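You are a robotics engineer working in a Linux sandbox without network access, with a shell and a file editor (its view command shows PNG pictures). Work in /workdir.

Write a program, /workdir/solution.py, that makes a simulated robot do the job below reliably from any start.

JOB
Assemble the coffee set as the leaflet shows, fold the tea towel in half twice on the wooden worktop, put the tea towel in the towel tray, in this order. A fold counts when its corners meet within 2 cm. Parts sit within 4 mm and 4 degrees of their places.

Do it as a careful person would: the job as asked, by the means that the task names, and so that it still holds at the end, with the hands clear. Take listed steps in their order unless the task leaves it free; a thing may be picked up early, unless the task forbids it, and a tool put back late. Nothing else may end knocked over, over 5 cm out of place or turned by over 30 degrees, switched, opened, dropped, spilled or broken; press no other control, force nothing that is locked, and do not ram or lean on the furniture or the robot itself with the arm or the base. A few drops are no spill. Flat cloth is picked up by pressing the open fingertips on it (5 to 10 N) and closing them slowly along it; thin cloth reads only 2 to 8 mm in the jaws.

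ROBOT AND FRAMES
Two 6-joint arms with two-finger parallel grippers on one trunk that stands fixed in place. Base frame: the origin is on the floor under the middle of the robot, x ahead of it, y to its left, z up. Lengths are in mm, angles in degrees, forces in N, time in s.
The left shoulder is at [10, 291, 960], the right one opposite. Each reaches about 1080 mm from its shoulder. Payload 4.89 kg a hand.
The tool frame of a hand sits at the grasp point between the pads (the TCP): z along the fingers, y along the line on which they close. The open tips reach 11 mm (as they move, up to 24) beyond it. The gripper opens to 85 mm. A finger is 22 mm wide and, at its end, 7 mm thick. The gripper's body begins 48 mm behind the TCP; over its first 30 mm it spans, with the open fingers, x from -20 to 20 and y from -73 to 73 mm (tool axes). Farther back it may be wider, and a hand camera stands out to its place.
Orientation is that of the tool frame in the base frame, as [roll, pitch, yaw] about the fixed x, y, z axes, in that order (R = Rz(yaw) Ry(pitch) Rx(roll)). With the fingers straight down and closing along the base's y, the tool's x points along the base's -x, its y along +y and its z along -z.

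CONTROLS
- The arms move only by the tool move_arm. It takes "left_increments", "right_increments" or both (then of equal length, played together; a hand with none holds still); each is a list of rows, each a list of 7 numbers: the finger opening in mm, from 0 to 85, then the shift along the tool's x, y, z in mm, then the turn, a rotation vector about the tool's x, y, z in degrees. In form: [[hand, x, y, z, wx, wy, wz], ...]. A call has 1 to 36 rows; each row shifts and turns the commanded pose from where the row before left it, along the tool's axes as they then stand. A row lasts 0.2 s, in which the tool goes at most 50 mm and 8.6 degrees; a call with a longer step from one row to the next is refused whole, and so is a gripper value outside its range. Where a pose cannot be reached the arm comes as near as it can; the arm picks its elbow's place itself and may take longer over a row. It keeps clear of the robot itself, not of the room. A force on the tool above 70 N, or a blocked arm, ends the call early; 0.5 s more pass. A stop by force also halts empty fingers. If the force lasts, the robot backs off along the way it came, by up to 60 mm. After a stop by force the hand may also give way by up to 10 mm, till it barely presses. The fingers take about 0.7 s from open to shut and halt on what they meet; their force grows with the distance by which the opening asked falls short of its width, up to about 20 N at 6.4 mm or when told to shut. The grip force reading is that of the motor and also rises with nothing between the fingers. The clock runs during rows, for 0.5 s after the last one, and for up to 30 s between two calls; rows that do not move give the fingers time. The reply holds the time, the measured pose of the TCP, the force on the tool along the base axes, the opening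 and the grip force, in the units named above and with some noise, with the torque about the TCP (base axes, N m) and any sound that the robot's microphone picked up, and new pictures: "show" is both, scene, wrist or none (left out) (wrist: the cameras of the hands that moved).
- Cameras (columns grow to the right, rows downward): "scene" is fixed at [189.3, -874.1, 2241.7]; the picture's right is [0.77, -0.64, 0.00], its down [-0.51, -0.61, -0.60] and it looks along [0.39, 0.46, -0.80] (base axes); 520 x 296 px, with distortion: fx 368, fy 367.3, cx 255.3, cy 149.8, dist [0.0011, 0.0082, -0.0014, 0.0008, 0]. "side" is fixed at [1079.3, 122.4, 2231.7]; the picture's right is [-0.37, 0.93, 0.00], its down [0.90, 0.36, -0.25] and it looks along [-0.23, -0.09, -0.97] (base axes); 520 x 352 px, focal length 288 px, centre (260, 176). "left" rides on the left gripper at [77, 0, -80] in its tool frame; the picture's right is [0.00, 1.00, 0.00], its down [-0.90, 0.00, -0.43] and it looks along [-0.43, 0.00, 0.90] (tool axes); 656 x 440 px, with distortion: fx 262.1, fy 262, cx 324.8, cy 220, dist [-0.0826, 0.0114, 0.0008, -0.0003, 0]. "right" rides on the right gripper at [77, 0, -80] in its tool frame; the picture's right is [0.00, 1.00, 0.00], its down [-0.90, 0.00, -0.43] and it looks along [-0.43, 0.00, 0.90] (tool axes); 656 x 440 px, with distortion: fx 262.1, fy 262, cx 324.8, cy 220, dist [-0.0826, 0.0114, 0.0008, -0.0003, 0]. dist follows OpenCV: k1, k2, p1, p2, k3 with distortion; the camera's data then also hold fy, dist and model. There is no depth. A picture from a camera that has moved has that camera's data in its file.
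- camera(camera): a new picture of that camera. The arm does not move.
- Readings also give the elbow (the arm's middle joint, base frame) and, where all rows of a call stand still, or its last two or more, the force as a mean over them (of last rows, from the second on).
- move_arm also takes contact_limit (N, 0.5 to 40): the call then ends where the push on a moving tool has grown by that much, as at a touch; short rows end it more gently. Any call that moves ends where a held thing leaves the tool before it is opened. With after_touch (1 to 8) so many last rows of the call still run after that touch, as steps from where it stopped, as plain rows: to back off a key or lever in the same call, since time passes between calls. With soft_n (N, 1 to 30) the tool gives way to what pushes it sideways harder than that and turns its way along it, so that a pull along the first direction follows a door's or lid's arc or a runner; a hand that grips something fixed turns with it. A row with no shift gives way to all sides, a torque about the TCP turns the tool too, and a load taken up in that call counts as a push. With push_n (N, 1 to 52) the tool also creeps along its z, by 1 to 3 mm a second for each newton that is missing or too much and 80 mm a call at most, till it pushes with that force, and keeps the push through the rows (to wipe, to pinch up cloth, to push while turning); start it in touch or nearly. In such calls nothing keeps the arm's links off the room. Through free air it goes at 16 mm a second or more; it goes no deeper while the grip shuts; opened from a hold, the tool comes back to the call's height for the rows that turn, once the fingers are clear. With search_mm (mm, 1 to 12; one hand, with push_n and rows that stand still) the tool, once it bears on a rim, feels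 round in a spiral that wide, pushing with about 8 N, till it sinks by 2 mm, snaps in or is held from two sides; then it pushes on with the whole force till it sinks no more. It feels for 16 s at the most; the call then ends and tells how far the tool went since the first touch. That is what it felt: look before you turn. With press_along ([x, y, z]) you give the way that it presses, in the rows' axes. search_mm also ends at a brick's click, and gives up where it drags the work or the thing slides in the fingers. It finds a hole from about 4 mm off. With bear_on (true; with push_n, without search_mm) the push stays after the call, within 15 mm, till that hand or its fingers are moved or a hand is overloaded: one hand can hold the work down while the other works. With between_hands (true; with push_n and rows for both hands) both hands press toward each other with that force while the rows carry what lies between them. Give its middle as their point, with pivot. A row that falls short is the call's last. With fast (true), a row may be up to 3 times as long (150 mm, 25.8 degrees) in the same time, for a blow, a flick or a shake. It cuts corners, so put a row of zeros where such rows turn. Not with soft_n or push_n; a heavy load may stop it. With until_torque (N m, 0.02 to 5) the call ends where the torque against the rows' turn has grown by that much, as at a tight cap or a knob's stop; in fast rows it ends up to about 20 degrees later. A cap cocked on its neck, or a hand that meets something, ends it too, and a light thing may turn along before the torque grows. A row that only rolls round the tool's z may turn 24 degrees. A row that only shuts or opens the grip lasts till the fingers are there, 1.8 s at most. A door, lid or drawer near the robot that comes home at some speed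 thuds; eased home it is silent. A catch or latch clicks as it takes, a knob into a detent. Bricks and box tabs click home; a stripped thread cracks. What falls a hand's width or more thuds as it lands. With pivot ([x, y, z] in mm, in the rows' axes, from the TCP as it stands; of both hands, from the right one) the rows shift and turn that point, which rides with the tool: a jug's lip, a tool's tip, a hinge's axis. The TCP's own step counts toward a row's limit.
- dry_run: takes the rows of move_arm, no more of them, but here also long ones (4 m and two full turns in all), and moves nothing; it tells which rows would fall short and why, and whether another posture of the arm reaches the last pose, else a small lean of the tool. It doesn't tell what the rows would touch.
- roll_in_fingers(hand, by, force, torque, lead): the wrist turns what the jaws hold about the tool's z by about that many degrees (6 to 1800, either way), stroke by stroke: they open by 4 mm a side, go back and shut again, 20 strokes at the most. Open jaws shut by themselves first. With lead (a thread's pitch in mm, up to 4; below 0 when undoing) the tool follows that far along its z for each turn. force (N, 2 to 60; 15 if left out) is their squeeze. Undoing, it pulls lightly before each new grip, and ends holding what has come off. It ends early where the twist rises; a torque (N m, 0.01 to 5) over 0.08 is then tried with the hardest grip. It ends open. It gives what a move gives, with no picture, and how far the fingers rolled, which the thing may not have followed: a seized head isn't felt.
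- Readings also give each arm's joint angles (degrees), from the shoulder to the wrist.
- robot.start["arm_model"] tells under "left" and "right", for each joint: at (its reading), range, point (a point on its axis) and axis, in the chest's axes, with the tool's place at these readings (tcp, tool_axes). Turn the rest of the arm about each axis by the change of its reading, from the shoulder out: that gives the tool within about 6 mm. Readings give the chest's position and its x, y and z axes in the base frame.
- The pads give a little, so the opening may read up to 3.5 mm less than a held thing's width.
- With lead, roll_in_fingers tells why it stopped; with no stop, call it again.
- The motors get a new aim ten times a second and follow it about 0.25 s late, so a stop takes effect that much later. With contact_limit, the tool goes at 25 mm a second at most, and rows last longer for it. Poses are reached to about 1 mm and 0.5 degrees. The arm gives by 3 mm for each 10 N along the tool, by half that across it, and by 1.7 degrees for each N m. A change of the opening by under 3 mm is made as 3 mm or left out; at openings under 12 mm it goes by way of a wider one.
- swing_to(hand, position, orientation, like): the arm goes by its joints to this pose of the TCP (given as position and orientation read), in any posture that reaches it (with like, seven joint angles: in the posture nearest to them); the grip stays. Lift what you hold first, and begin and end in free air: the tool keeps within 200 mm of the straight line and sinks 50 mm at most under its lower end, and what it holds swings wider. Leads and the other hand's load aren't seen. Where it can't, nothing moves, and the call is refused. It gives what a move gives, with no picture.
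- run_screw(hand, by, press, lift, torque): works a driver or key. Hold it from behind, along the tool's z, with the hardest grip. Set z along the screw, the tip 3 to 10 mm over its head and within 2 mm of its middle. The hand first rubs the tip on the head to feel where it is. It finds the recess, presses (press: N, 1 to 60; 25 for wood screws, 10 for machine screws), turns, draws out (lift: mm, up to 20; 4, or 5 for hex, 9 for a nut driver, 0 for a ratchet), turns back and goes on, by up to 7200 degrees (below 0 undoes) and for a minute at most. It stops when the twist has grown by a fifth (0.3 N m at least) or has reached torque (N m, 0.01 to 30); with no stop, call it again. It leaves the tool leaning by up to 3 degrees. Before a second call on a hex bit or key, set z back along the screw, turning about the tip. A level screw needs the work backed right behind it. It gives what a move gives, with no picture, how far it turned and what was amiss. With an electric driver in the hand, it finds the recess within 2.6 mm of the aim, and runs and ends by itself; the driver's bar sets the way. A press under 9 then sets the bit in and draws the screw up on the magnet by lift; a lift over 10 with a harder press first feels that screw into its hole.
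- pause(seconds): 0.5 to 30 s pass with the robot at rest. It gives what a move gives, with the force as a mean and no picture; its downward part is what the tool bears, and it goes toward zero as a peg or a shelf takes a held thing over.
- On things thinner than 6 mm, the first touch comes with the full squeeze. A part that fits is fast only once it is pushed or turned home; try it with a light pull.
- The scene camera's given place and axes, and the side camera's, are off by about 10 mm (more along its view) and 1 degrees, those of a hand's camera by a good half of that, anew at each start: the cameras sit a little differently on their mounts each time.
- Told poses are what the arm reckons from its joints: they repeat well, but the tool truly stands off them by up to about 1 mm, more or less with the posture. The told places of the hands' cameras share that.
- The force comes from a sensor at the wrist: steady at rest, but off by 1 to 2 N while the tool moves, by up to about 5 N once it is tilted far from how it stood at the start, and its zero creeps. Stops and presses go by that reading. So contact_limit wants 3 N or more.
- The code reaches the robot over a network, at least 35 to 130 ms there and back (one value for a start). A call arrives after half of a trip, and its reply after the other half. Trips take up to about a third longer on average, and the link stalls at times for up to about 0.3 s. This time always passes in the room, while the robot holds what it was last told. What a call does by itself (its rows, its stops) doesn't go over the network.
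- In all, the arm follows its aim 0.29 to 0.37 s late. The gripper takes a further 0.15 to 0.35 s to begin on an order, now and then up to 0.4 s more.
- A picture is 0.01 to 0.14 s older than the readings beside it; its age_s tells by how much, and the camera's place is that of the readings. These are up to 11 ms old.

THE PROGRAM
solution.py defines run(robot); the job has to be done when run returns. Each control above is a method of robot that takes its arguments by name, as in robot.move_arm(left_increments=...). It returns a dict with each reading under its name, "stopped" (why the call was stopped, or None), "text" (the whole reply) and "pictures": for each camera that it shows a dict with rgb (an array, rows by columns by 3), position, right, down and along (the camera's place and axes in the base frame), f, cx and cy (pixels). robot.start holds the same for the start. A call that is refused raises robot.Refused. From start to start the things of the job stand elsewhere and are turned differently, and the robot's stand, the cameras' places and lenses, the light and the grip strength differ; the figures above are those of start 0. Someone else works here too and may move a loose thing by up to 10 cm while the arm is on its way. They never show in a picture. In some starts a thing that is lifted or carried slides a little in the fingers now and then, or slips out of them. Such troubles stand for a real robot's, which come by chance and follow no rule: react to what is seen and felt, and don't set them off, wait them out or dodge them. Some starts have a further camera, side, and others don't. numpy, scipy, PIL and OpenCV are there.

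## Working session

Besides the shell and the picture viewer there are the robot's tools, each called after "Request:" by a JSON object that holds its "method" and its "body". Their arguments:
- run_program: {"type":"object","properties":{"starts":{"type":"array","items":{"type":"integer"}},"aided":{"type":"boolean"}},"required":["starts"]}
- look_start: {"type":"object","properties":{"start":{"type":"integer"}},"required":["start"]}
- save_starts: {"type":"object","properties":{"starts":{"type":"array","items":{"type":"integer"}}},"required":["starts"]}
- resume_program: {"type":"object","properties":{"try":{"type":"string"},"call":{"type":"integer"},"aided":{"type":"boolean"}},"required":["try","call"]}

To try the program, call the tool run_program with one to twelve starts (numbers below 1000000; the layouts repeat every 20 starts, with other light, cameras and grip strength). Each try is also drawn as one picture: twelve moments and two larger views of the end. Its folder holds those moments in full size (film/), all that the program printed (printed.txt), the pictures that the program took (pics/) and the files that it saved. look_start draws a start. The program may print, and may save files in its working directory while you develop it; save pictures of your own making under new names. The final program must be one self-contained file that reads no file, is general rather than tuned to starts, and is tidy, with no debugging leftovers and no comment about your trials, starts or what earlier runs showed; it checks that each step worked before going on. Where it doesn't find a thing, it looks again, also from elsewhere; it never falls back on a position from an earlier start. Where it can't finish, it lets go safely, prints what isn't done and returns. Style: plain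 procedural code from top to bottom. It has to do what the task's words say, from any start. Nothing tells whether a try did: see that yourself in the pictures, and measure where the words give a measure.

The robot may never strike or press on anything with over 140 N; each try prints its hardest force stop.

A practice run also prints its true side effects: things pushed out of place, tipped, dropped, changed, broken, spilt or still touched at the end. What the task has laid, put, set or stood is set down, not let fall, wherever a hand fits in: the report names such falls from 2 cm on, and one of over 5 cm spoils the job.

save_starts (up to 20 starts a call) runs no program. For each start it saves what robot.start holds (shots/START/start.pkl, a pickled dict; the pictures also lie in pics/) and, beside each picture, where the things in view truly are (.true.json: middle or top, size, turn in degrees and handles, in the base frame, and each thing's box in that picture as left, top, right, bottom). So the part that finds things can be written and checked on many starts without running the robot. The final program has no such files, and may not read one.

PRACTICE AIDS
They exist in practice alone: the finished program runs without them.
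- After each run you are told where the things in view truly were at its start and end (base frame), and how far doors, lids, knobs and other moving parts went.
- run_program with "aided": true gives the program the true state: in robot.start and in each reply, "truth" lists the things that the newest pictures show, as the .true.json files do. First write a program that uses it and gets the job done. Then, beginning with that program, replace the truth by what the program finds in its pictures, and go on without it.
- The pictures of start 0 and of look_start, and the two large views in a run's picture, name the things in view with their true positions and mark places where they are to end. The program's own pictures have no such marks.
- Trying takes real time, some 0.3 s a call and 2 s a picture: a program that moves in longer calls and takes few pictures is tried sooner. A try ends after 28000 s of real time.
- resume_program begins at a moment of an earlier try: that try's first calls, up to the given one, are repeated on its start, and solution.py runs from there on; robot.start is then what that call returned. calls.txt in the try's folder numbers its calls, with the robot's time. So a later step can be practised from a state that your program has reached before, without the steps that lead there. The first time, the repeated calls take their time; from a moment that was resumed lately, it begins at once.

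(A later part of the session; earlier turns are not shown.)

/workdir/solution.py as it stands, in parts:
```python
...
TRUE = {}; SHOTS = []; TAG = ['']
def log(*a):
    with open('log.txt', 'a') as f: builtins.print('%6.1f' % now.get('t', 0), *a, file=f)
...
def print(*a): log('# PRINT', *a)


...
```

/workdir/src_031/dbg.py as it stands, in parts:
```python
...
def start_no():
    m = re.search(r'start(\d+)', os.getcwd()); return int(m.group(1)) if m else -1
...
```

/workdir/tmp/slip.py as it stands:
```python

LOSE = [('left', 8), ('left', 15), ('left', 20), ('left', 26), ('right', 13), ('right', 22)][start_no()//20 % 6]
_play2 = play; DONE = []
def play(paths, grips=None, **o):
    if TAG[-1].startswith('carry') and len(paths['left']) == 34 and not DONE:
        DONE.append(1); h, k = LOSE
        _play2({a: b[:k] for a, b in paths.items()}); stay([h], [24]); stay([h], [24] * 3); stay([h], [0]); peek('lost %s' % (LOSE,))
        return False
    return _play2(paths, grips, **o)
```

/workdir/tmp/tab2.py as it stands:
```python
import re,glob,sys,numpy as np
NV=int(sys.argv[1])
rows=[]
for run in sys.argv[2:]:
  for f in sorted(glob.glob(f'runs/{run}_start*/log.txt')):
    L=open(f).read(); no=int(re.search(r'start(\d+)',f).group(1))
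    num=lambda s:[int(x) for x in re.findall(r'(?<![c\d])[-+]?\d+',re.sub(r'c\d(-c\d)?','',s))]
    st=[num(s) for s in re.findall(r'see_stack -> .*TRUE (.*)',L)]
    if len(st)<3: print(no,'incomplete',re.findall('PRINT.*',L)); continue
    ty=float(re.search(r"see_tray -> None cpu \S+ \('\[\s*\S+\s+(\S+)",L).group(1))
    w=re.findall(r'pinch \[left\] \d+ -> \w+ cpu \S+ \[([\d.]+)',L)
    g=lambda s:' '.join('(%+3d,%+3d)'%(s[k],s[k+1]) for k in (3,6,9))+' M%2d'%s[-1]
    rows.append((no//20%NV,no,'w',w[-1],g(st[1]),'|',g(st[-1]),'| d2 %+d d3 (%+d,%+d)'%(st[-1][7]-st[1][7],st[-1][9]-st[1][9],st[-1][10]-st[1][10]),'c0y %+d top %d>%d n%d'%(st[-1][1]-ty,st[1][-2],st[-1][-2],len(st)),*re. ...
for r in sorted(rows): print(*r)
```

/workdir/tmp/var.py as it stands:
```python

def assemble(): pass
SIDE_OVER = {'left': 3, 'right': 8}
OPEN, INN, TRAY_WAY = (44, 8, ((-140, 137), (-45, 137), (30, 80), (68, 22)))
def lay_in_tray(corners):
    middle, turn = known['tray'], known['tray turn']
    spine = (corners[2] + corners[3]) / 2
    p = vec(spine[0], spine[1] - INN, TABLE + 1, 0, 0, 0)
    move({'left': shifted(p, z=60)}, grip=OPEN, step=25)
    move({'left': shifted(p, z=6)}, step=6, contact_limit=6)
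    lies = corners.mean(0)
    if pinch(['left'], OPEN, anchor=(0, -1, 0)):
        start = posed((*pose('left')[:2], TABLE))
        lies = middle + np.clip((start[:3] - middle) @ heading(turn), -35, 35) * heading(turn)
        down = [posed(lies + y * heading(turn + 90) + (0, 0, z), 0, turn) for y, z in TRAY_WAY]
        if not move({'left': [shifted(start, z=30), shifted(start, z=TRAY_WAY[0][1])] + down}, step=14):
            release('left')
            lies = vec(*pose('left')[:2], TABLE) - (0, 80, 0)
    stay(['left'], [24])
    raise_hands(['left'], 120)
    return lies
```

```bash
cd /workdir && tail -14 runs/051_start440/log.txt | cut -c1-200
```

```text
       ~~~~^^^^^^^
  File "solution.py", line 1104, in play
    _play2({a: b[:k] for a, b in paths.items()}); stay([h], [24]); stay([h], [24] * 3); stay([h], [0]); peek('lost %s' % (LOSE,))
                                                  ~~~~^^^^^^^^^^^
  File "solution.py", line 1071, in stay
    r = _stay(hands, grips, **o)
  File "solution.py", line 176, in stay
    return play({hand: np.tile(pose(hand), (len(grips), 1)) for hand in hands}, grips, **options)
  File "solution.py", line 1102, in play
    if TAG[-1].startswith('carry') and len(paths['left']) == 34 and not DONE:
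                                           ~~~~~^^^^^^^^
KeyError: 'left'

  95.7 # over
```

```bash
cd /workdir && for r in 036 037 040; do d=$(ls -d runs/${r}_* | head -1); echo "== $r"; grep -h "^ARC\|^SIDE_OVER" $d/solution.py; sed -n '/^def assemble(): pass/,$p' $d/solution.py | cut -c1-220 | head -14; python3 - <<EOF
import re,glob
for f in sorted(glob.glob('runs/${r}_start*/log.txt')):
    L=open(f).read(); no=int(re.search(r'start(\d+)',f).group(1))
    num=lambda s:[int(x) for x in re.findall(r'(?<![c\d])[-+]?\d+',re.sub(r'c\d(-c\d)?','',s))]
    tw=re.findall(r'see_towel -> (.*?) cpu.*TRUE (.*)',L); st=[num(s) for s in re.findall(r'see_stack -> .*TRUE (.*)',L)]
    if st: print(no,'dc0 %+d'%(st[0][1]-num(tw[-1][1])[1]),'c2 %+d c3 %+d'%(st[0][7],st[0][10]),end=' | ')
print()
EOF
done
```

```text
== 036
SIDE_OVER = 13                      # how far the second fold reaches over, as the top layers draw back when carried
ARC = ((0, 0.03, 0.25, 0.5, 0.75, 0.9, 1), (0, 14, 100, 165, 98, 30, 0))
SIDE_OVER = 10
def assemble(): pass
V = start_no()//20 % 3
SIDE_OVER = 10
if V == 0: ARC = ((0, 0.03, 0.25, 0.45, 0.55, 0.65, 0.8, 0.92, 1), (0, 14, 105, 182, 190, 162, 92, 30, 0))
if V == 1: ARC = ((0, 0.03, 0.25, 0.45, 0.55, 0.65, 0.8, 0.92, 1), (0, 14, 110, 192, 202, 175, 100, 34, 0))
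if V == 2: ARC = ((0, 0.03, 0.25, 0.45, 0.6, 0.72, 0.85, 0.94, 1), (0, 14, 105, 178, 188, 168, 100, 36, 0))
_carry = carry
def carry(paths):
    if len(paths['left']) != 34: return _carry(paths)
    ys = []
    for a, b in ((0, 1), (1, 12), (12, 18), (18, 22), (22, 27), (27, 34)):
        r = play({h: p[a:b] for h, p in paths.items()})
        now.update({k: v for k, v in now['robot'].camera(camera='scene').items() if k == 'truth'}); absorb()
        ys.append(int(TRUE['tea towel']['own_corners'][0][1]))
540 dc0 -5 c2 -12 c3 -11 | 542 dc0 -2 c2 -12 c3 -10 | 546 dc0 -5 c2 -13 c3 -14 | 560 dc0 +0 c2 -14 c3 -17 | 562 dc0 +0 c2 -16 c3 -15 | 566 dc0 +6 c2 -9 c3 -23 | 580 dc0 +2 c2 -6 c3 -21 | 582 dc0 -3 c2 -3 c3 -17 | 586 dc0 -2 c2 -12 c3 -17 | 600 dc0 -10 c2 -4 c3 -3 | 622 dc0 +2 c2 -11 c3 -21 | 646 dc0 +2 c2 -9 c3 -17 | 
== 037
SIDE_OVER = 8                       # how far the second fold reaches over, as the top layers draw back when carried
ARC = ((0, 0.03, 0.25, 0.45, 0.55, 0.65, 0.8, 0.92, 1), (0, 14, 105, 182, 190, 162, 92, 30, 0))
def assemble(): pass
V = start_no()//20 % 4
if V in (1, 3): ARC = ((0, 0.03, 0.25, 0.45, 0.55, 0.65, 0.8, 0.92, 1), (0, 14, 102, 173, 180, 155, 88, 30, 0))
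if V in (2, 3): OUT = ((-50, 0),)
_carry = carry
def carry(paths):
    if len(paths['left']) != 34: return _carry(paths)
    ys = []
    for a, b in ((0, 1), (1, 12), (12, 18), (18, 22), (22, 27), (27, 34)):
        r = play({h: p[a:b] for h, p in paths.items()})
        now.update({k: v for k, v in now['robot'].camera(camera='scene').items() if k == 'truth'}); absorb()
        ys.append(int(TRUE['tea towel']['own_corners'][0][1]))
    log('# drag', V, ys, tow())
    return r
640 dc0 +3 c2 -12 c3 -8 | 642 dc0 +6 c2 -7 c3 -9 | 660 dc0 -5 c2 -1 c3 +8 | 662 dc0 -2 c2 -4 c3 +1 | 666 dc0 +4 c2 -8 c3 -4 | 680 dc0 -11 c2 +1 c3 +8 | 682 dc0 +0 c2 -1 c3 +0 | 686 dc0 -6 c2 -3 c3 -1 | 700 dc0 +4 c2 -4 c3 -2 | 702 dc0 +0 c2 +5 c3 -3 | 706 dc0 +3 c2 +6 c3 +1 | 726 dc0 -7 c2 -2 c3 +6 | 
== 040
SIDE_OVER = 10                      # how far the second fold reaches over, as the top layers draw back when carried
ARC = ((0, 0.03, 0.25, 0.45, 0.55, 0.65, 0.8, 0.92, 1), (0, 14, 108, 187, 196, 168, 96, 32, 0))
SIDE_OVER = 8
ARC = ((0, 0.03, 0.25, 0.45, 0.55, 0.65, 0.8, 0.92, 1), (0, 14, 105, 180, 188, 162, 92, 30, 0))
def assemble(): pass
V = start_no()//20 % 3
SIDE_OVER = 8
ARC = ((0, 0.03, 0.25, 0.45, 0.55, 0.65, 0.8, 0.92, 1), (0, 14, 105, 180, 188, 162, 92, 30, 0))
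TR = []
def mark(tag, pic=False):
    now.update({k: v for k, v in now['robot'].camera(camera='scene').items() if k == 'truth'}); absorb()
    TR.append('%s(%d,%d)' % (tag, TRUE['tea towel']['own_corners'][0][0] - known['edge'], TRUE['tea towel']['own_corners'][0][1]))
    if pic:
        now.update(now['robot'].camera(camera='left')); TAG.append('arc ' + tag); view('left'); TAG.pop()
def take_crease(crease):
    mark('hem')
    op, back = ((30, 0), (30, -9), (24, 4))[V]
    crease = shifted(crease, back)
780 dc0 +4 c2 -18 c3 -12 | 782 dc0 -1 c2 -4 c3 +2 | 786 dc0 +0 c2 -9 c3 -2 | 800 dc0 -7 c2 +5 c3 +2 | 802 dc0 +6 c2 -13 c3 -4 | 806 dc0 -4 c2 -6 c3 -2 | 820 dc0 -1 c2 +1 c3 +5 | 822 dc0 -3 c2 -1 c3 +3 | 826 dc0 -5 c2 +2 c3 +3 | 
```

```bash
cd /workdir && for r in 036 037; do for f in runs/${r}_start*/log.txt; do echo $f $(grep -h "# drag" $f | cut -c9-150) $(grep -h "see_stack" $f | head -1 | sed 's/.*TRUE/=>/'| cut -c1-62); done; done | sed 's/runs.//; s/.log.txt//; s/TRUE c0([^)]*) c1([^)]*)//; s/top [0-9]* MAX [0-9]*//; s/c1([^)]*)//'; grep -h "# marks\|# TR\|hem(" runs/040_start*/log.txt | cut -c1-220
```

```text
036_start540 drag 0 [-109, -109, -112, -112, -112, -118]  c2(-15,+1,29) c3(-1,-8,28)  => c0(-9,-117,-12)  c2(-6,-12,-20) c3(-19,-11,2) to
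036_start542 drag 0 [-157, -157, -160, -160, -160, -166]  c2(-14,+0,26) c3(+0,-9,26)  => c0(-9,-164,-10)  c2(-16,-12,-2) c3(-14,-10,7) to
036_start546 drag 0 [-111, -111, -111, -111, -111, -118]  c2(-7,+1,27) c3(+10,-10,25)  => c0(-11,-117,-13)  c2(-13,-13,-3) c3(-5,-14,7) to
036_start560 drag 1 [-110, -110, -110, -110, -110, -111]  c2(-11,-8,27) c3(+7,-13,27)  => c0(-9,-111,-8)  c2(-13,-14,-10) c3(-2,-17,5) top
036_start562 drag 1 [-161, -161, -161, -161, -161, -163]  c2(-11,-3,27) c3(+6,-12,26)  => c0(-8,-163,-15)  c2(-17,-16,-7) c3(-8,-15,4) top
036_start566 drag 1 [-109, -108, -108, -108, -108, -108]  c2(-14,-7,27) c3(+3,-16,28)  => c0(-11,-107,-11)  c2(-17,-9,-7) c3(-4,-23,0) top
036_start580 drag 2 [-110, -110, -112, -112, -112, -112]  c2(-13,-7,28) c3(+3,-17,29)  => c0(-10,-112,-8)  c2(-18,-6,-9) c3(-9,-21,9) top
036_start582 drag 2 [-157, -160, -164, -165, -165, -165]  c2(-13,-1,26) c3(+2,-11,26)  => c0(-8,-164,-13)  c2(-22,-3,-1) c3(-15,-17,-1) to
036_start586 drag 2 [-105, -106, -111, -113, -113, -114]  c2(-18,-2,27) c3(-3,-12,28)  => c0(-7,-113,-8)  c2(-2,-12,-20) c3(-16,-17,3) top
036_start600 drag 0 [-109, -110, -114, -114, -114, -124]  c2(-11,+8,27) c3(+5,-1,28)  => c0(-6,-123,-16)  c2(-18,-4,-8) c3(-15,-3,4) top
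036_start622 drag 1 [-156, -157, -160, -160, -160, -160]  c2(-15,-5,27) c3(-1,-14,27)  => c0(-7,-160,-8)  c2(-12,-11,-16) c3(-12,-21,0) to
036_start646 drag 2 [-107, -107, -110, -111, -111, -111]  c2(-15,-3,27) c3(+0,-12,28)  => c0(-10,-110,-9)  c2(-16,-9,-13) c3(-16,-17,0) to
037_start640 drag 0 [-108, -106, -108, -108, -108, -110]  c2(-5,+5,27) c3(+3,+0,26)  => c0(-10,-109,-15)  c2(-10,-12,-10) c3(-8,-8,3) t
037_start642 drag 0 [-159, -158, -156, -156, -156, -158]  c2(-10,+3,27) c3(+1,-3,25)  => c0(-14,-156,-14)  c2(-9,-7,-7) c3(-5,-9,6) top 2
037_start660 drag 1 [-110, -110, -110, -110, -110, -118]  c2(-7,+15,27) c3(+3,+7,25)  => c0(-11,-118,-10)  c2(-12,-1,0) c3(-15,+8,9) top
037_start662 drag 1 [-160, -160, -160, -161, -161, -166]  c2(+1,+15,25) c3(+0,+6,26)  => c0(-8,-164,-15)  c2(-12,-4,-11) c3(-13,+1,2) to
037_start666 drag 1 [-107, -106, -106, -106, -106, -111]  c2(-3,+10,26) c3(+4,+4,26)  => c0(-10,-109,-13)  c2(-11,-8,-6) c3(-9,-4,6) top
037_start680 drag 2 [-111, -110, -112, -112, -112, -123]  c2(+2,+16,24) c3(+6,+13,24)  => c0(-12,-123,-19)  c2(-1,+1,-5) c3(-5,+8,4) top
037_start682 drag 2 [-159, -158, -159, -159, -159, -164]  c2(-5,+7,25) c3(+1,+3,25)  => c0(-10,-163,-8)  c2(-9,-1,1) c3(-6,+0,10) top 19
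037_start686 drag 2 [-109, -109, -109, -109, -109, -116]  c2(-7,+9,27) c3(+2,+4,26)  => c0(-6,-116,-16)  c2(-15,-3,-10) c3(-14,-1,1) to
037_start700 drag 3 [-107, -107, -107, -107, -107, -110]  c2(-16,+6,27) c3(-3,-2,26)  => c0(-7,-109,-5)  c2(-18,-4,0) c3(-13,-2,9) top 22
037_start702 drag 3 [-160, -160, -159, -159, -159, -163]  c2(-8,+10,26) c3(+2,+3,25)  => c0(-12,-162,-14)  c2(-14,+5,-1) c3(-6,-3,5) top
037_start706 drag 3 [-111, -110, -107, -108, -108, -111]  c2(-4,+6,26) c3(+5,+2,25)  => c0(-16,-110,-13)  c2(-7,+6,1) c3(-2,+1,9) top 2
037_start726 drag 0 [-113, -112, -113, -113, -113, -120]  c2(-4,+13,26) c3(+6,+7,24)  => c0(-13,-120,-12)  c2(-8,-2,-1) c3(-5,+6,8) top 2
 111.9 # drag 0 hem(-13,-113) press(-13,-113) pinch(-13,-112) 8(-13,-112) 14(-14,-109) 19(-16,-108) 24(-15,-108) 28(-16,-108) 34(-14,-110)
 107.7 # drag 0 hem(-12,-163) press(-12,-163) pinch(-11,-161) 8(-11,-162) 14(-12,-160) 19(-12,-160) 24(-13,-160) 28(-12,-160) 34(-13,-165)
 110.6 # drag 0 hem(-12,-110) press(-12,-110) pinch(-11,-109) 8(-11,-109) 14(-12,-108) 19(-12,-107) 24(-13,-107) 28(-13,-107) 34(-14,-110)
 116.5 # drag 1 hem(-13,-113) press(-13,-113) pinch(-11,-110) 8(-11,-110) 14(-11,-110) 19(-11,-112) 24(-11,-112) 28(-11,-112) 34(-11,-121)
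 108.6 # drag 1 hem(-13,-162) press(-13,-162) pinch(-12,-159) 8(-13,-161) 14(-15,-158) 19(-16,-156) 24(-16,-156) 28(-16,-156) 34(-15,-156)
 113.4 # drag 1 hem(-13,-112) press(-13,-112) pinch(-12,-111) 8(-12,-111) 14(-13,-110) 19(-12,-110) 24(-12,-110) 28(-12,-110) 34(-12,-116)
 109.1 # drag 2 hem(-12,-112) press(-12,-112) pinch(-9,-107) 8(-9,-108) 14(-9,-108) 19(-8,-109) 24(-8,-109) 28(-8,-109) 34(-8,-114)
 106.4 # drag 2 hem(-14,-162) press(-14,-162) pinch(-12,-157) 8(-12,-158) 14(-12,-158) 19(-11,-159) 24(-11,-159) 28(-11,-159) 34(-12,-166)
 108.5 # drag 2 hem(-11,-112) press(-11,-112) pinch(-11,-111) 8(-11,-111) 14(-11,-112) 19(-10,-113) 24(-10,-113) 28(-10,-113) 34(-13,-117)
```

```bash
cd /workdir && python3 - <<'EOF'
p='/workdir/tmp/var.py'; s=open(p).read()
a=s.index('SIDE_OVER'); b=s.index('def lay_in_tray')
s=s[:a]+'''SIDE_OVER = {'left': 4, 'right': 9}
OPEN, INN, TRAY_WAY = [(30, 1, ((-140, 145), (-38, 145), (45, 80), (84, 22))), (34, 3, ((-140, 143), (-42, 143), (40, 80), (81, 22)))][start_no()//20 % 2]
'''+s[b:]
open(p,'w').write(s)
EOF
sed -i "s/len(paths\['left'\]) == 34 and not DONE/not DONE and len(paths['left']) == 34/" tmp/slip.py
./mk.sh src/dbg.py src/dbg2.py tmp/var.py
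```

```text
990 main.py
```

Request:
{"method": "run_program", "body": {"starts": [480,482,486,500,502,506,520,522,526,940,942,946], "aided": true}}

```text
start 480: the program ran to its end; ended at 173 s after 54 calls; force stops 0; side effects: none; picture: runs/052_start480/film.png
truly, at the start (base frame, mm): serving board middle [790.0, -372.0, 916.0], turned -84.0 degrees; tasting glass middle [705.0, -215.0, 945.0], turned 51.0 degrees; filter saucer middle [912.0, -424.0, 919.0], turned -157.0 degrees; filter chamber middle [664.0, -522.0, 936.0], turned 176.0 degrees; filter press middle [765.0, -549.0, 930.0], turned -149.0 degrees; filter lid middle [666.0, -414.0, 923.0], turned 2.0 degrees; milk pot middle [814.0, -162.0, 932.0], turned -63.0 degrees; tea towel middle [883.0, 91.0, 911.0], its own corners [[720.0, -110.0, 911.0], [1021.0, -120.0, 911.0], [1039.0, 283.0, 911.0], [738.0, 292.0, 911.0]], 100% lying open; wooden worktop top [890.0, -9.0, 910.0], turned -90.0 degrees; towel tray top [823.0, 460.0, 914.0], turned -91.0 degrees
truly, at the end (base frame, mm): serving board middle [790.0, -372.0, 916.0], turned -84.0 degrees; tasting glass middle [705.0, -215.0, 945.0], turned 51.0 degrees; filter saucer middle [912.0, -424.0, 919.0], turned -157.0 degrees; filter chamber middle [664.0, -522.0, 936.0], turned 176.0 degrees; filter press middle [765.0, -549.0, 930.0], turned -149.0 degrees; filter lid middle [666.0, -414.0, 923.0], turned 2.0 degrees; milk pot middle [814.0, -162.0, 932.0], turned -63.0 degrees; tea towel middle [802.0, 459.0, 918.0], its own corners [[728.0, 364.0, 915.0], [736.0, 369.0, 925.0], [733.0, 354.0, 926.0], [734.0, 364.0, 931.0]], 27% lying open; wooden worktop top [890.0, -9.0, 910.0], turned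 -90.0 degrees; towel tray top [823.0, 460.0, 914.0], turned -91.0 degrees
truly, parts that move: top sink unit drawer slides from 0 (shut) to 475 (open) mm: 0 at the start, 0 to 0 on the way, 0 at the end; second sink unit drawer slides from 0 (shut) to 475 (open) mm: 0 at the start, 0 to 0 on the way, 0 at the end; third sink unit drawer slides from 0 (shut) to 475 (open) mm: 0 at the start, 0 to 0 on the way, 0 at the end; tap lever turns from 0 (shut) to 40 (open) degrees: 0 at the start, 0 to 0 on the way, 0 at the end; tap spout turns from 0 (shut) to 60 (open) degrees: 0 at the start, 0 to 0 on the way, 0 at the end

start 482: the program ran to its end; ended at 176 s after 54 calls; force stops 0; side effects: none; picture: runs/052_start482/film.png
truly, at the start (base frame, mm): serving board middle [737.0, -395.0, 916.0], turned -85.0 degrees; tasting glass middle [905.0, -456.0, 945.0], turned 89.0 degrees; filter saucer middle [837.0, -570.0, 919.0], turned -160.0 degrees; filter chamber middle [891.0, -311.0, 936.0], turned -90.0 degrees; filter press middle [638.0, -535.0, 930.0], turned -180.0 degrees; filter lid middle [624.0, -246.0, 923.0], turned 11.0 degrees; milk pot middle [862.0, -215.0, 932.0], turned -155.0 degrees; tea towel middle [817.0, 44.0, 911.0], its own corners [[659.0, -161.0, 911.0], [961.0, -163.0, 911.0], [968.0, 240.0, 911.0], [667.0, 241.0, 911.0]], 100% lying open; wooden worktop top [890.0, -59.0, 910.0], turned -90.0 degrees; towel tray top [803.0, 401.0, 914.0], turned -89.0 degrees
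truly, at the end (base frame, mm): serving board middle [737.0, -395.0, 916.0], turned -85.0 degrees; tasting glass middle [905.0, -456.0, 945.0], turned 89.0 degrees; filter saucer middle [837.0, -570.0, 919.0], turned -160.0 degrees; filter chamber middle [891.0, -311.0, 936.0], turned -90.0 degrees; filter press middle [638.0, -535.0, 930.0], turned -180.0 degrees; filter lid middle [624.0, -246.0, 923.0], turned 11.0 degrees; milk pot middle [862.0, -215.0, 932.0], turned -155.0 degrees; tea towel middle [785.0, 400.0, 918.0], its own corners [[721.0, 309.0, 915.0], [716.0, 313.0, 921.0], [723.0, 281.0, 915.0], [721.0, 292.0, 922.0]], 28% lying open; wooden worktop top [890.0, -59.0, 910.0], turned -90.0 degrees; towel tray top [803.0, 401.0, 914.0], turned -89.0 degrees; towel tray middle [803.0, 401.0, 925.0], turned -89.0 degrees
truly, parts that move: top sink unit drawer slides from 0 (shut) to 475 (open) mm: 0 at the start, 0 to 0 on the way, 0 at the end; tap spout turns from 0 (shut) to 60 (open) degrees: 0 at the start, 0 to 0 on the way, 0 at the end; second sink unit drawer slides from 0 (shut) to 475 (open) mm: 0 at the start, 0 to 0 on the way, 0 at the end; third sink unit drawer slides from 0 (shut) to 475 (open) mm: 0 at the start, 0 to 0 on the way, 0 at the end

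start 486: the program ran to its end; ended at 167 s after 54 calls; force stops 0; side effects: none; picture: runs/052_start486/film.png
truly, at the start (base frame, mm): serving board middle [795.0, -364.0, 916.0], turned -99.0 degrees; tasting glass middle [906.0, -289.0, 945.0], turned -164.0 degrees; filter saucer middle [816.0, -512.0, 919.0], turned 9.0 degrees; filter chamber middle [808.0, -159.0, 936.0], turned 131.0 degrees; filter press middle [692.0, -501.0, 931.0], turned 27.0 degrees; filter lid middle [898.0, -374.0, 923.0], turned -174.0 degrees; milk pot middle [658.0, -427.0, 932.0], turned -5.0 degrees; tea towel middle [870.0, 101.0, 911.0], its own corners [[712.0, -104.0, 911.0], [1013.0, -107.0, 911.0], [1022.0, 296.0, 911.0], [721.0, 298.0, 911.0]], 100% lying open; wooden worktop top [890.0, -9.0, 910.0], turned -90.0 degrees; towel tray top [762.0, 459.0, 914.0], turned -91.0 degrees
truly, at the end (base frame, mm): serving board middle [795.0, -364.0, 916.0], turned -99.0 degrees; tasting glass middle [906.0, -289.0, 945.0], turned -164.0 degrees; filter saucer middle [816.0, -512.0, 919.0], turned 9.0 degrees; filter chamber middle [808.0, -159.0, 936.0], turned 131.0 degrees; filter press middle [692.0, -501.0, 931.0], turned 27.0 degrees; filter lid middle [898.0, -374.0, 923.0], turned -174.0 degrees; milk pot middle [658.0, -427.0, 932.0], turned -5.0 degrees; tea towel middle [739.0, 451.0, 918.0], its own corners [[655.0, 356.0, 915.0], [666.0, 358.0, 927.0], [676.0, 345.0, 917.0], [670.0, 365.0, 923.0]], 28% lying open; wooden worktop top [890.0, -9.0, 910.0], turned -90.0 degrees; towel tray top [762.0, 459.0, 914.0], turned -91.0 degrees; towel tray middle [762.0, 459.0, 925.0], turned -91.0 degrees
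truly, parts that move: top sink unit drawer slides from 0 (shut) to 475 (open) mm: 0 at the start, 0 to 0 on the way, 0 at the end; second sink unit drawer slides from 0 (shut) to 475 (open) mm: 0 at the start, 0 to 0 on the way, 0 at the end; third sink unit drawer slides from 0 (shut) to 475 (open) mm: 0 at the start, 0 to 0 on the way, 0 at the end

start 500: the program ran to its end; ended at 170 s after 55 calls; force stops 0; side effects: none; picture: runs/052_start500/film.png
truly, at the start (base frame, mm): serving board middle [790.0, -372.0, 916.0], turned -84.0 degrees; tasting glass middle [705.0, -215.0, 945.0], turned 51.0 degrees; filter saucer middle [912.0, -424.0, 919.0], turned -157.0 degrees; filter chamber middle [664.0, -522.0, 936.0], turned 176.0 degrees; filter press middle [765.0, -549.0, 930.0], turned -149.0 degrees; filter lid middle [666.0, -414.0, 923.0], turned 2.0 degrees; milk pot middle [814.0, -162.0, 932.0], turned -63.0 degrees; tea towel middle [883.0, 91.0, 911.0], its own corners [[720.0, -110.0, 911.0], [1021.0, -120.0, 911.0], [1039.0, 283.0, 911.0], [738.0, 292.0, 911.0]], 100% lying open; wooden worktop top [890.0, -9.0, 910.0], turned -90.0 degrees; towel tray top [823.0, 460.0, 914.0], turned -91.0 degrees
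truly, at the end (base frame, mm): serving board middle [790.0, -372.0, 916.0], turned -84.0 degrees; tasting glass middle [705.0, -215.0, 945.0], turned 51.0 degrees; filter saucer middle [912.0, -424.0, 919.0], turned -157.0 degrees; filter chamber middle [664.0, -522.0, 936.0], turned 176.0 degrees; filter press middle [765.0, -549.0, 930.0], turned -149.0 degrees; filter lid middle [666.0, -414.0, 923.0], turned 2.0 degrees; milk pot middle [814.0, -162.0, 932.0], turned -63.0 degrees; tea towel middle [791.0, 463.0, 918.0], its own corners [[724.0, 361.0, 915.0], [722.0, 366.0, 925.0], [719.0, 363.0, 926.0], [720.0, 374.0, 931.0]], 27% lying open; wooden worktop top [890.0, -9.0, 910.0], turned -90.0 degrees; towel tray top [823.0, 460.0, 914.0], turned -91.0 degrees
truly, parts that move: top sink unit drawer slides from 0 (shut) to 475 (open) mm: 0 at the start, 0 to 0 on the way, 0 at the end; second sink unit drawer slides from 0 (shut) to 475 (open) mm: 0 at the start, 0 to 0 on the way, 0 at the end; third sink unit drawer slides from 0 (shut) to 475 (open) mm: 0 at the start, 0 to 0 on the way, 0 at the end; tap lever turns from 0 (shut) to 40 (open) degrees: 0 at the start, 0 to 0 on the way, 0 at the end; tap spout turns from 0 (shut) to 60 (open) degrees: 0 at the start, 0 to 0 on the way, 0 at the end

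start 502: the program ran to its end; ended at 173 s after 55 calls; force stops 0; side effects: none; picture: runs/052_start502/film.png
truly, at the start (base frame, mm): serving board middle [737.0, -395.0, 916.0], turned -85.0 degrees; tasting glass middle [905.0, -456.0, 945.0], turned 89.0 degrees; filter saucer middle [837.0, -570.0, 919.0], turned -160.0 degrees; filter chamber middle [891.0, -311.0, 936.0], turned -90.0 degrees; filter press middle [638.0, -535.0, 930.0], turned -180.0 degrees; filter lid middle [624.0, -246.0, 923.0], turned 11.0 degrees; milk pot middle [862.0, -215.0, 932.0], turned -155.0 degrees; tea towel middle [817.0, 44.0, 911.0], its own corners [[659.0, -161.0, 911.0], [961.0, -163.0, 911.0], [968.0, 240.0, 911.0], [667.0, 241.0, 911.0]], 100% lying open; wooden worktop top [890.0, -59.0, 910.0], turned -90.0 degrees; towel tray top [803.0, 401.0, 914.0], turned -89.0 degrees
truly, at the end (base frame, mm): serving board middle [737.0, -395.0, 916.0], turned -85.0 degrees; tasting glass middle [905.0, -456.0, 945.0], turned 89.0 degrees; filter saucer middle [837.0, -570.0, 919.0], turned -160.0 degrees; filter chamber middle [891.0, -311.0, 936.0], turned -90.0 degrees; filter press middle [638.0, -535.0, 930.0], turned -180.0 degrees; filter lid middle [624.0, -246.0, 923.0], turned 11.0 degrees; milk pot middle [862.0, -215.0, 932.0], turned -155.0 degrees; tea towel middle [787.0, 399.0, 918.0], its own corners [[719.0, 293.0, 915.0], [723.0, 297.0, 927.0], [722.0, 299.0, 932.0], [722.0, 311.0, 930.0]], 26% lying open; wooden worktop top [890.0, -59.0, 910.0], turned -90.0 degrees; towel tray top [803.0, 401.0, 914.0], turned -89.0 degrees; towel tray middle [803.0, 401.0, 925.0], turned -89.0 degrees
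truly, parts that move: top sink unit drawer slides from 0 (shut) to 475 (open) mm: 0 at the start, 0 to 0 on the way, 0 at the end; tap spout turns from 0 (shut) to 60 (open) degrees: 0 at the start, 0 to 0 on the way, 0 at the end; second sink unit drawer slides from 0 (shut) to 475 (open) mm: 0 at the start, 0 to 0 on the way, 0 at the end; third sink unit drawer slides from 0 (shut) to 475 (open) mm: 0 at the start, 0 to 0 on the way, 0 at the end

start 506: the program ran to its end; ended at 168 s after 54 calls; force stops 0; side effects: none; picture: runs/052_start506/film.png
truly, at the start (base frame, mm): serving board middle [795.0, -364.0, 916.0], turned -99.0 degrees; tasting glass middle [906.0, -289.0, 945.0], turned -164.0 degrees; filter saucer middle [816.0, -512.0, 919.0], turned 9.0 degrees; filter chamber middle [808.0, -159.0, 936.0], turned 131.0 degrees; filter press middle [692.0, -501.0, 931.0], turned 27.0 degrees; filter lid middle [898.0, -374.0, 923.0], turned -174.0 degrees; milk pot middle [658.0, -427.0, 932.0], turned -5.0 degrees; tea towel middle [870.0, 101.0, 911.0], its own corners [[712.0, -104.0, 911.0], [1013.0, -107.0, 911.0], [1022.0, 296.0, 911.0], [721.0, 298.0, 911.0]], 100% lying open; wooden worktop top [890.0, -9.0, 910.0], turned -90.0 degrees; towel tray top [762.0, 459.0, 914.0], turned -91.0 degrees
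truly, at the end (base frame, mm): serving board middle [795.0, -364.0, 916.0], turned -99.0 degrees; tasting glass middle [906.0, -289.0, 945.0], turned -164.0 degrees; filter saucer middle [816.0, -512.0, 919.0], turned 9.0 degrees; filter chamber middle [808.0, -159.0, 936.0], turned 131.0 degrees; filter press middle [692.0, -501.0, 931.0], turned 27.0 degrees; filter lid middle [898.0, -374.0, 923.0], turned -174.0 degrees; milk pot middle [658.0, -427.0, 932.0], turned -5.0 degrees; tea towel middle [732.0, 462.0, 918.0], its own corners [[663.0, 358.0, 915.0], [666.0, 363.0, 926.0], [661.0, 362.0, 928.0], [659.0, 375.0, 932.0]], 27% lying open; wooden worktop top [890.0, -9.0, 910.0], turned -90.0 degrees; towel tray top [762.0, 459.0, 914.0], turned -91.0 degrees; towel tray middle [762.0, 459.0, 925.0], turned -91.0 degrees
truly, parts that move: top sink unit drawer slides from 0 (shut) to 475 (open) mm: 0 at the start, 0 to 0 on the way, 0 at the end; second sink unit drawer slides from 0 (shut) to 475 (open) mm: 0 at the start, 0 to 0 on the way, 0 at the end; third sink unit drawer slides from 0 (shut) to 475 (open) mm: 0 at the start, 0 to 0 on the way, 0 at the end

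start 520: the program ran to its end; ended at 169 s after 55 calls; force stops 0; side effects: none; picture: runs/052_start520/film.png
truly, at the start (base frame, mm): serving board middle [790.0, -372.0, 916.0], turned -84.0 degrees; tasting glass middle [705.0, -215.0, 945.0], turned 51.0 degrees; filter saucer middle [912.0, -424.0, 919.0], turned -157.0 degrees; filter chamber middle [664.0, -522.0, 936.0], turned 176.0 degrees; filter press middle [765.0, -549.0, 930.0], turned -149.0 degrees; filter lid middle [666.0, -414.0, 923.0], turned 2.0 degrees; milk pot middle [814.0, -162.0, 932.0], turned -63.0 degrees; tea towel middle [883.0, 91.0, 911.0], its own corners [[720.0, -110.0, 911.0], [1021.0, -120.0, 911.0], [1039.0, 283.0, 911.0], [738.0, 292.0, 911.0]], 100% lying open; wooden worktop top [890.0, -9.0, 910.0], turned -90.0 degrees; towel tray top [823.0, 460.0, 914.0], turned -91.0 degrees
truly, at the end (base frame, mm): serving board middle [790.0, -372.0, 916.0], turned -84.0 degrees; tasting glass middle [705.0, -215.0, 945.0], turned 51.0 degrees; filter saucer middle [912.0, -424.0, 919.0], turned -157.0 degrees; filter chamber middle [664.0, -522.0, 936.0], turned 176.0 degrees; filter press middle [765.0, -549.0, 930.0], turned -149.0 degrees; filter lid middle [666.0, -414.0, 923.0], turned 2.0 degrees; milk pot middle [814.0, -162.0, 932.0], turned -63.0 degrees; tea towel middle [796.0, 457.0, 918.0], its own corners [[732.0, 352.0, 916.0], [732.0, 358.0, 926.0], [725.0, 355.0, 928.0], [730.0, 368.0, 931.0]], 27% lying open; wooden worktop top [890.0, -9.0, 910.0], turned -90.0 degrees; towel tray top [823.0, 460.0, 914.0], turned -91.0 degrees
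truly, parts that move: top sink unit drawer slides from 0 (shut) to 475 (open) mm: 0 at the start, 0 to 0 on the way, 0 at the end; second sink unit drawer slides from 0 (shut) to 475 (open) mm: 0 at the start, 0 to 0 on the way, 0 at the end; third sink unit drawer slides from 0 (shut) to 475 (open) mm: 0 at the start, 0 to 0 on the way, 0 at the end; tap lever turns from 0 (shut) to 40 (open) degrees: 0 at the start, 0 to 0 on the way, 0 at the end; tap spout turns from 0 (shut) to 60 (open) degrees: 0 at the start, 0 to 0 on the way, 0 at the end

start 522: the program ran to its end; ended at 167 s after 54 calls; force stops 0; side effects: none; picture: runs/052_start522/film.png
truly, at the start (base frame, mm): serving board middle [737.0, -395.0, 916.0], turned -85.0 degrees; tasting glass middle [905.0, -456.0, 945.0], turned 89.0 degrees; filter saucer middle [837.0, -570.0, 919.0], turned -160.0 degrees; filter chamber middle [891.0, -311.0, 936.0], turned -90.0 degrees; filter press middle [638.0, -535.0, 930.0], turned -180.0 degrees; filter lid middle [624.0, -246.0, 923.0], turned 11.0 degrees; milk pot middle [862.0, -215.0, 932.0], turned -155.0 degrees; tea towel middle [817.0, 44.0, 911.0], its own corners [[659.0, -161.0, 911.0], [961.0, -163.0, 911.0], [968.0, 240.0, 911.0], [667.0, 241.0, 911.0]], 100% lying open; wooden worktop top [890.0, -59.0, 910.0], turned -90.0 degrees; towel tray top [803.0, 401.0, 914.0], turned -89.0 degrees
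truly, at the end (base frame, mm): serving board middle [737.0, -395.0, 916.0], turned -85.0 degrees; tasting glass middle [905.0, -456.0, 945.0], turned 89.0 degrees; filter saucer middle [837.0, -570.0, 919.0], turned -160.0 degrees; filter chamber middle [891.0, -311.0, 936.0], turned -90.0 degrees; filter press middle [638.0, -535.0, 930.0], turned -180.0 degrees; filter lid middle [624.0, -246.0, 923.0], turned 11.0 degrees; milk pot middle [862.0, -215.0, 932.0], turned -155.0 degrees; tea towel middle [780.0, 400.0, 918.0], its own corners [[709.0, 298.0, 915.0], [711.0, 303.0, 925.0], [707.0, 301.0, 927.0], [713.0, 307.0, 929.0]], 27% lying open; wooden worktop top [890.0, -59.0, 910.0], turned -90.0 degrees; towel tray top [803.0, 401.0, 914.0], turned -89.0 degrees; towel tray middle [803.0, 401.0, 925.0], turned -89.0 degrees
truly, parts that move: top sink unit drawer slides from 0 (shut) to 475 (open) mm: 0 at the start, 0 to 0 on the way, 0 at the end; tap spout turns from 0 (shut) to 60 (open) degrees: 0 at the start, 0 to 0 on the way, 0 at the end; second sink unit drawer slides from 0 (shut) to 475 (open) mm: 0 at the start, 0 to 0 on the way, 0 at the end; third sink unit drawer slides from 0 (shut) to 475 (open) mm: 0 at the start, 0 to 0 on the way, 0 at the end; tap lever turns from 0 (shut) to 40 (open) degrees: 0 at the start, 0 to 0 on the way, 0 at the end

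start 526: the program ran to its end; ended at 175 s after 55 calls; force stops 0; side effects: none; picture: runs/052_start526/film.png
truly, at the start (base frame, mm): serving board middle [795.0, -364.0, 916.0], turned -99.0 degrees; tasting glass middle [906.0, -289.0, 945.0], turned -164.0 degrees; filter saucer middle [816.0, -512.0, 919.0], turned 9.0 degrees; filter chamber middle [808.0, -159.0, 936.0], turned 131.0 degrees; filter press middle [692.0, -501.0, 931.0], turned 27.0 degrees; filter lid middle [898.0, -374.0, 923.0], turned -174.0 degrees; milk pot middle [658.0, -427.0, 932.0], turned -5.0 degrees; tea towel middle [870.0, 101.0, 911.0], its own corners [[712.0, -104.0, 911.0], [1013.0, -107.0, 911.0], [1022.0, 296.0, 911.0], [721.0, 298.0, 911.0]], 100% lying open; wooden worktop top [890.0, -9.0, 910.0], turned -90.0 degrees; towel tray top [762.0, 459.0, 914.0], turned -91.0 degrees
truly, at the end (base frame, mm): serving board middle [795.0, -364.0, 916.0], turned -99.0 degrees; tasting glass middle [906.0, -289.0, 945.0], turned -164.0 degrees; filter saucer middle [816.0, -512.0, 919.0], turned 9.0 degrees; filter chamber middle [808.0, -159.0, 936.0], turned 131.0 degrees; filter press middle [692.0, -501.0, 931.0], turned 27.0 degrees; filter lid middle [898.0, -374.0, 923.0], turned -174.0 degrees; milk pot middle [658.0, -427.0, 932.0], turned -5.0 degrees; tea towel middle [730.0, 455.0, 918.0], its own corners [[660.0, 360.0, 915.0], [661.0, 364.0, 926.0], [657.0, 349.0, 926.0], [660.0, 364.0, 933.0]], 27% lying open; wooden worktop top [890.0, -9.0, 910.0], turned -90.0 degrees; towel tray top [762.0, 459.0, 914.0], turned -91.0 degrees; towel tray middle [762.0, 459.0, 925.0], turned -91.0 degrees
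truly, parts that move: top sink unit drawer slides from 0 (shut) to 475 (open) mm: 0 at the start, 0 to 0 on the way, 0 at the end; second sink unit drawer slides from 0 (shut) to 475 (open) mm: 0 at the start, 0 to 0 on the way, 0 at the end; third sink unit drawer slides from 0 (shut) to 475 (open) mm: 0 at the start, 0 to 0 on the way, 0 at the end

start 940: the program ran to its end; ended at 169 s after 54 calls; force stops 0; side effects: none; picture: runs/052_start940/film.png
truly, at the start (base frame, mm): serving board middle [790.0, -372.0, 916.0], turned -84.0 degrees; tasting glass middle [705.0, -215.0, 945.0], turned 51.0 degrees; filter saucer middle [912.0, -424.0, 919.0], turned -157.0 degrees; filter chamber middle [664.0, -522.0, 936.0], turned 176.0 degrees; filter press middle [765.0, -549.0, 930.0], turned -149.0 degrees; filter lid middle [666.0, -414.0, 923.0], turned 2.0 degrees; milk pot middle [814.0, -162.0, 932.0], turned -63.0 degrees; tea towel middle [883.0, 91.0, 911.0], its own corners [[720.0, -110.0, 911.0], [1021.0, -120.0, 911.0], [1039.0, 283.0, 911.0], [738.0, 292.0, 911.0]], 100% lying open; wooden worktop top [890.0, -9.0, 910.0], turned -90.0 degrees; towel tray top [823.0, 460.0, 914.0], turned -91.0 degrees
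truly, at the end (base frame, mm): serving board middle [790.0, -372.0, 916.0], turned -84.0 degrees; tasting glass middle [705.0, -215.0, 945.0], turned 51.0 degrees; filter saucer middle [912.0, -424.0, 919.0], turned -157.0 degrees; filter chamber middle [664.0, -522.0, 936.0], turned 176.0 degrees; filter press middle [765.0, -549.0, 930.0], turned -149.0 degrees; filter lid middle [666.0, -414.0, 923.0], turned 2.0 degrees; milk pot middle [814.0, -162.0, 932.0], turned -63.0 degrees; tea towel middle [789.0, 464.0, 918.0], its own corners [[718.0, 362.0, 915.0], [722.0, 365.0, 926.0], [713.0, 368.0, 925.0], [714.0, 376.0, 931.0]], 27% lying open; wooden worktop top [890.0, -9.0, 910.0], turned -90.0 degrees; towel tray top [823.0, 460.0, 914.0], turned -91.0 degrees
truly, parts that move: top sink unit drawer slides from 0 (shut) to 475 (open) mm: 0 at the start, 0 to 0 on the way, 0 at the end; second sink unit drawer slides from 0 (shut) to 475 (open) mm: 0 at the start, 0 to 0 on the way, 0 at the end; third sink unit drawer slides from 0 (shut) to 475 (open) mm: 0 at the start, 0 to 0 on the way, 0 at the end; tap lever turns from 0 (shut) to 40 (open) degrees: 0 at the start, 0 to 0 on the way, 0 at the end; tap spout turns from 0 (shut) to 60 (open) degrees: 0 at the start, 0 to 0 on the way, 0 at the end

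start 942: the program ran to its end; ended at 168 s after 57 calls; force stops 0; side effects: none; picture: runs/052_start942/film.png
truly, at the start (base frame, mm): serving board middle [737.0, -395.0, 916.0], turned -85.0 degrees; tasting glass middle [905.0, -456.0, 945.0], turned 89.0 degrees; filter saucer middle [837.0, -570.0, 919.0], turned -160.0 degrees; filter chamber middle [891.0, -311.0, 936.0], turned -90.0 degrees; filter press middle [638.0, -535.0, 930.0], turned -180.0 degrees; filter lid middle [624.0, -246.0, 923.0], turned 11.0 degrees; milk pot middle [862.0, -215.0, 932.0], turned -155.0 degrees; tea towel middle [817.0, 44.0, 911.0], its own corners [[659.0, -161.0, 911.0], [961.0, -163.0, 911.0], [968.0, 240.0, 911.0], [667.0, 241.0, 911.0]], 100% lying open; wooden worktop top [890.0, -59.0, 910.0], turned -90.0 degrees; towel tray top [803.0, 401.0, 914.0], turned -89.0 degrees
truly, at the end (base frame, mm): serving board middle [737.0, -395.0, 916.0], turned -85.0 degrees; tasting glass middle [905.0, -456.0, 945.0], turned 89.0 degrees; filter saucer middle [837.0, -570.0, 919.0], turned -160.0 degrees; filter chamber middle [891.0, -311.0, 936.0], turned -90.0 degrees; filter press middle [638.0, -535.0, 930.0], turned -180.0 degrees; filter lid middle [624.0, -246.0, 923.0], turned 11.0 degrees; milk pot middle [862.0, -215.0, 932.0], turned -155.0 degrees; tea towel middle [785.0, 399.0, 918.0], its own corners [[720.0, 289.0, 915.0], [729.0, 298.0, 927.0], [724.0, 297.0, 930.0], [720.0, 309.0, 930.0]], 26% lying open; wooden worktop top [890.0, -59.0, 910.0], turned -90.0 degrees; towel tray top [803.0, 401.0, 914.0], turned -89.0 degrees; towel tray middle [803.0, 401.0, 925.0], turned -89.0 degrees
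truly, parts that move: top sink unit drawer slides from 0 (shut) to 475 (open) mm: 0 at the start, 0 to 0 on the way, 0 at the end; tap spout turns from 0 (shut) to 60 (open) degrees: 0 at the start, 0 to 0 on the way, 0 at the end; second sink unit drawer slides from 0 (shut) to 475 (open) mm: 0 at the start, 0 to 0 on the way, 0 at the end; third sink unit drawer slides from 0 (shut) to 475 (open) mm: 0 at the start, 0 to 0 on the way, 0 at the end; tap lever turns from 0 (shut) to 40 (open) degrees: 0 at the start, 0 to 0 on the way, 0 at the end

start 946: the program ran to its end; ended at 170 s after 54 calls; force stops 0; side effects: none; picture: runs/052_start946/film.png
truly, at the start (base frame, mm): serving board middle [795.0, -364.0, 916.0], turned -99.0 degrees; tasting glass middle [906.0, -289.0, 945.0], turned -164.0 degrees; filter saucer middle [816.0, -512.0, 919.0], turned 9.0 degrees; filter chamber middle [808.0, -159.0, 936.0], turned 131.0 degrees; filter press middle [692.0, -501.0, 931.0], turned 27.0 degrees; filter lid middle [898.0, -374.0, 923.0], turned -174.0 degrees; milk pot middle [658.0, -427.0, 932.0], turned -5.0 degrees; tea towel middle [870.0, 101.0, 911.0], its own corners [[712.0, -104.0, 911.0], [1013.0, -107.0, 911.0], [1022.0, 296.0, 911.0], [721.0, 298.0, 911.0]], 100% lying open; wooden worktop top [890.0, -9.0, 910.0], turned -90.0 degrees; towel tray top [762.0, 459.0, 914.0], turned -91.0 degrees
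truly, at the end (base frame, mm): serving board middle [795.0, -364.0, 916.0], turned -99.0 degrees; tasting glass middle [906.0, -289.0, 945.0], turned -164.0 degrees; filter saucer middle [816.0, -512.0, 919.0], turned 9.0 degrees; filter chamber middle [808.0, -159.0, 936.0], turned 131.0 degrees; filter press middle [692.0, -501.0, 931.0], turned 27.0 degrees; filter lid middle [898.0, -374.0, 923.0], turned -174.0 degrees; milk pot middle [658.0, -427.0, 932.0], turned -5.0 degrees; tea towel middle [733.0, 460.0, 918.0], its own corners [[663.0, 360.0, 915.0], [666.0, 366.0, 926.0], [666.0, 358.0, 927.0], [667.0, 365.0, 930.0]], 27% lying open; wooden worktop top [890.0, -9.0, 910.0], turned -90.0 degrees; towel tray top [762.0, 459.0, 914.0], turned -91.0 degrees; towel tray middle [762.0, 459.0, 925.0], turned -91.0 degrees
truly, parts that move: top sink unit drawer slides from 0 (shut) to 475 (open) mm: 0 at the start, 0 to 0 on the way, 0 at the end; second sink unit drawer slides from 0 (shut) to 475 (open) mm: 0 at the start, 0 to 0 on the way, 0 at the end; third sink unit drawer slides from 0 (shut) to 475 (open) mm: 0 at the start, 0 to 0 on the way, 0 at the end
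```

```bash
cd /workdir; python3 tmp/tab2.py 2 052
```

```text
0 480 w 4.3 ( +4, +3) ( +1,-10) ( +7, -7) M13 | ( +8, +5) ( +5,-10) ( +6, +0) M15 | d2 +0 d3 (-1,+7) c0y -96 top 20>23 n3
0 482 w 2.7 ( -3, +3) ( -2,-12) ( +4,-11) M16 | ( -5, +4) ( +2,-28) ( +0,-17) M33 | d2 -16 d3 (-4,-6) c0y -93 top 21>23 n3
0 486 w 5.9 (+10, +1) (+19,-12) (+22, -8) M23 | (+11, +2) (+21,-11) (+15, +9) M24 | d2 +1 d3 (-7,+17) c0y -103 top 20>27 n3
0 520 w 6.0 ( +0, +4) ( -6, +0) ( +1, +5) M 9 | ( +0, +6) ( -7, +3) ( -2,+16) M16 | d2 +3 d3 (-3,+11) c0y -108 top 21>26 n3
0 522 w 4.8 ( +2, +5) ( -3, +0) ( +6, +2) M 9 | ( +2, +5) ( -2, +3) ( +4, +9) M10 | d2 +3 d3 (-2,+7) c0y -103 top 20>27 n3
0 526 w 4.8 ( -1, +5) ( -7,-11) ( -2, -1) M17 | ( +1, +4) ( -3,-11) ( +0, +4) M16 | d2 +0 d3 (+2,+5) c0y -97 top 21>25 n3
1 500 w 6.9 ( -2, +5) ( -6, -2) ( -2, +2) M 8 | ( -2, +5) ( -5, +2) ( -4,+13) M14 | d2 +4 d3 (-2,+11) c0y -99 top 22>26 n3
1 502 w 4.8 ( +4, +2) ( +0, +2) ( +4, +7) M 8 | ( +4, +4) ( +3, +6) ( +3,+18) M18 | d2 +4 d3 (-1,+11) c0y -108 top 19>25 n3
1 506 w 6.1 ( +6, +4) ( +0, +0) ( +5, +4) M 7 | ( +3, +5) ( -2, +4) ( -4,+17) M17 | d2 +4 d3 (-9,+13) c0y -101 top 21>23 n3
1 940 w 6.8 ( +5, +3) ( -5, +2) ( +0, +4) M10 | ( +4, +3) ( -5, +6) ( -4,+14) M15 | d2 +4 d3 (-4,+10) c0y -98 top 20>22 n3
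1 942 w 5.5 ( +6, +5) ( +1, +4) ( +5, +8) M 9 | ( +9, +9) ( +4, +8) ( +0,+20) M20 | d2 +4 d3 (-5,+12) c0y -113 top 21>24 n3
1 946 w 6.8 ( +5, +4) ( +0, +1) ( +6, +2) M 6 | ( +3, +6) ( +3, -2) ( +4, +5) M 8 | d2 -3 d3 (-2,+3) c0y -99 top 20>24 n3
```

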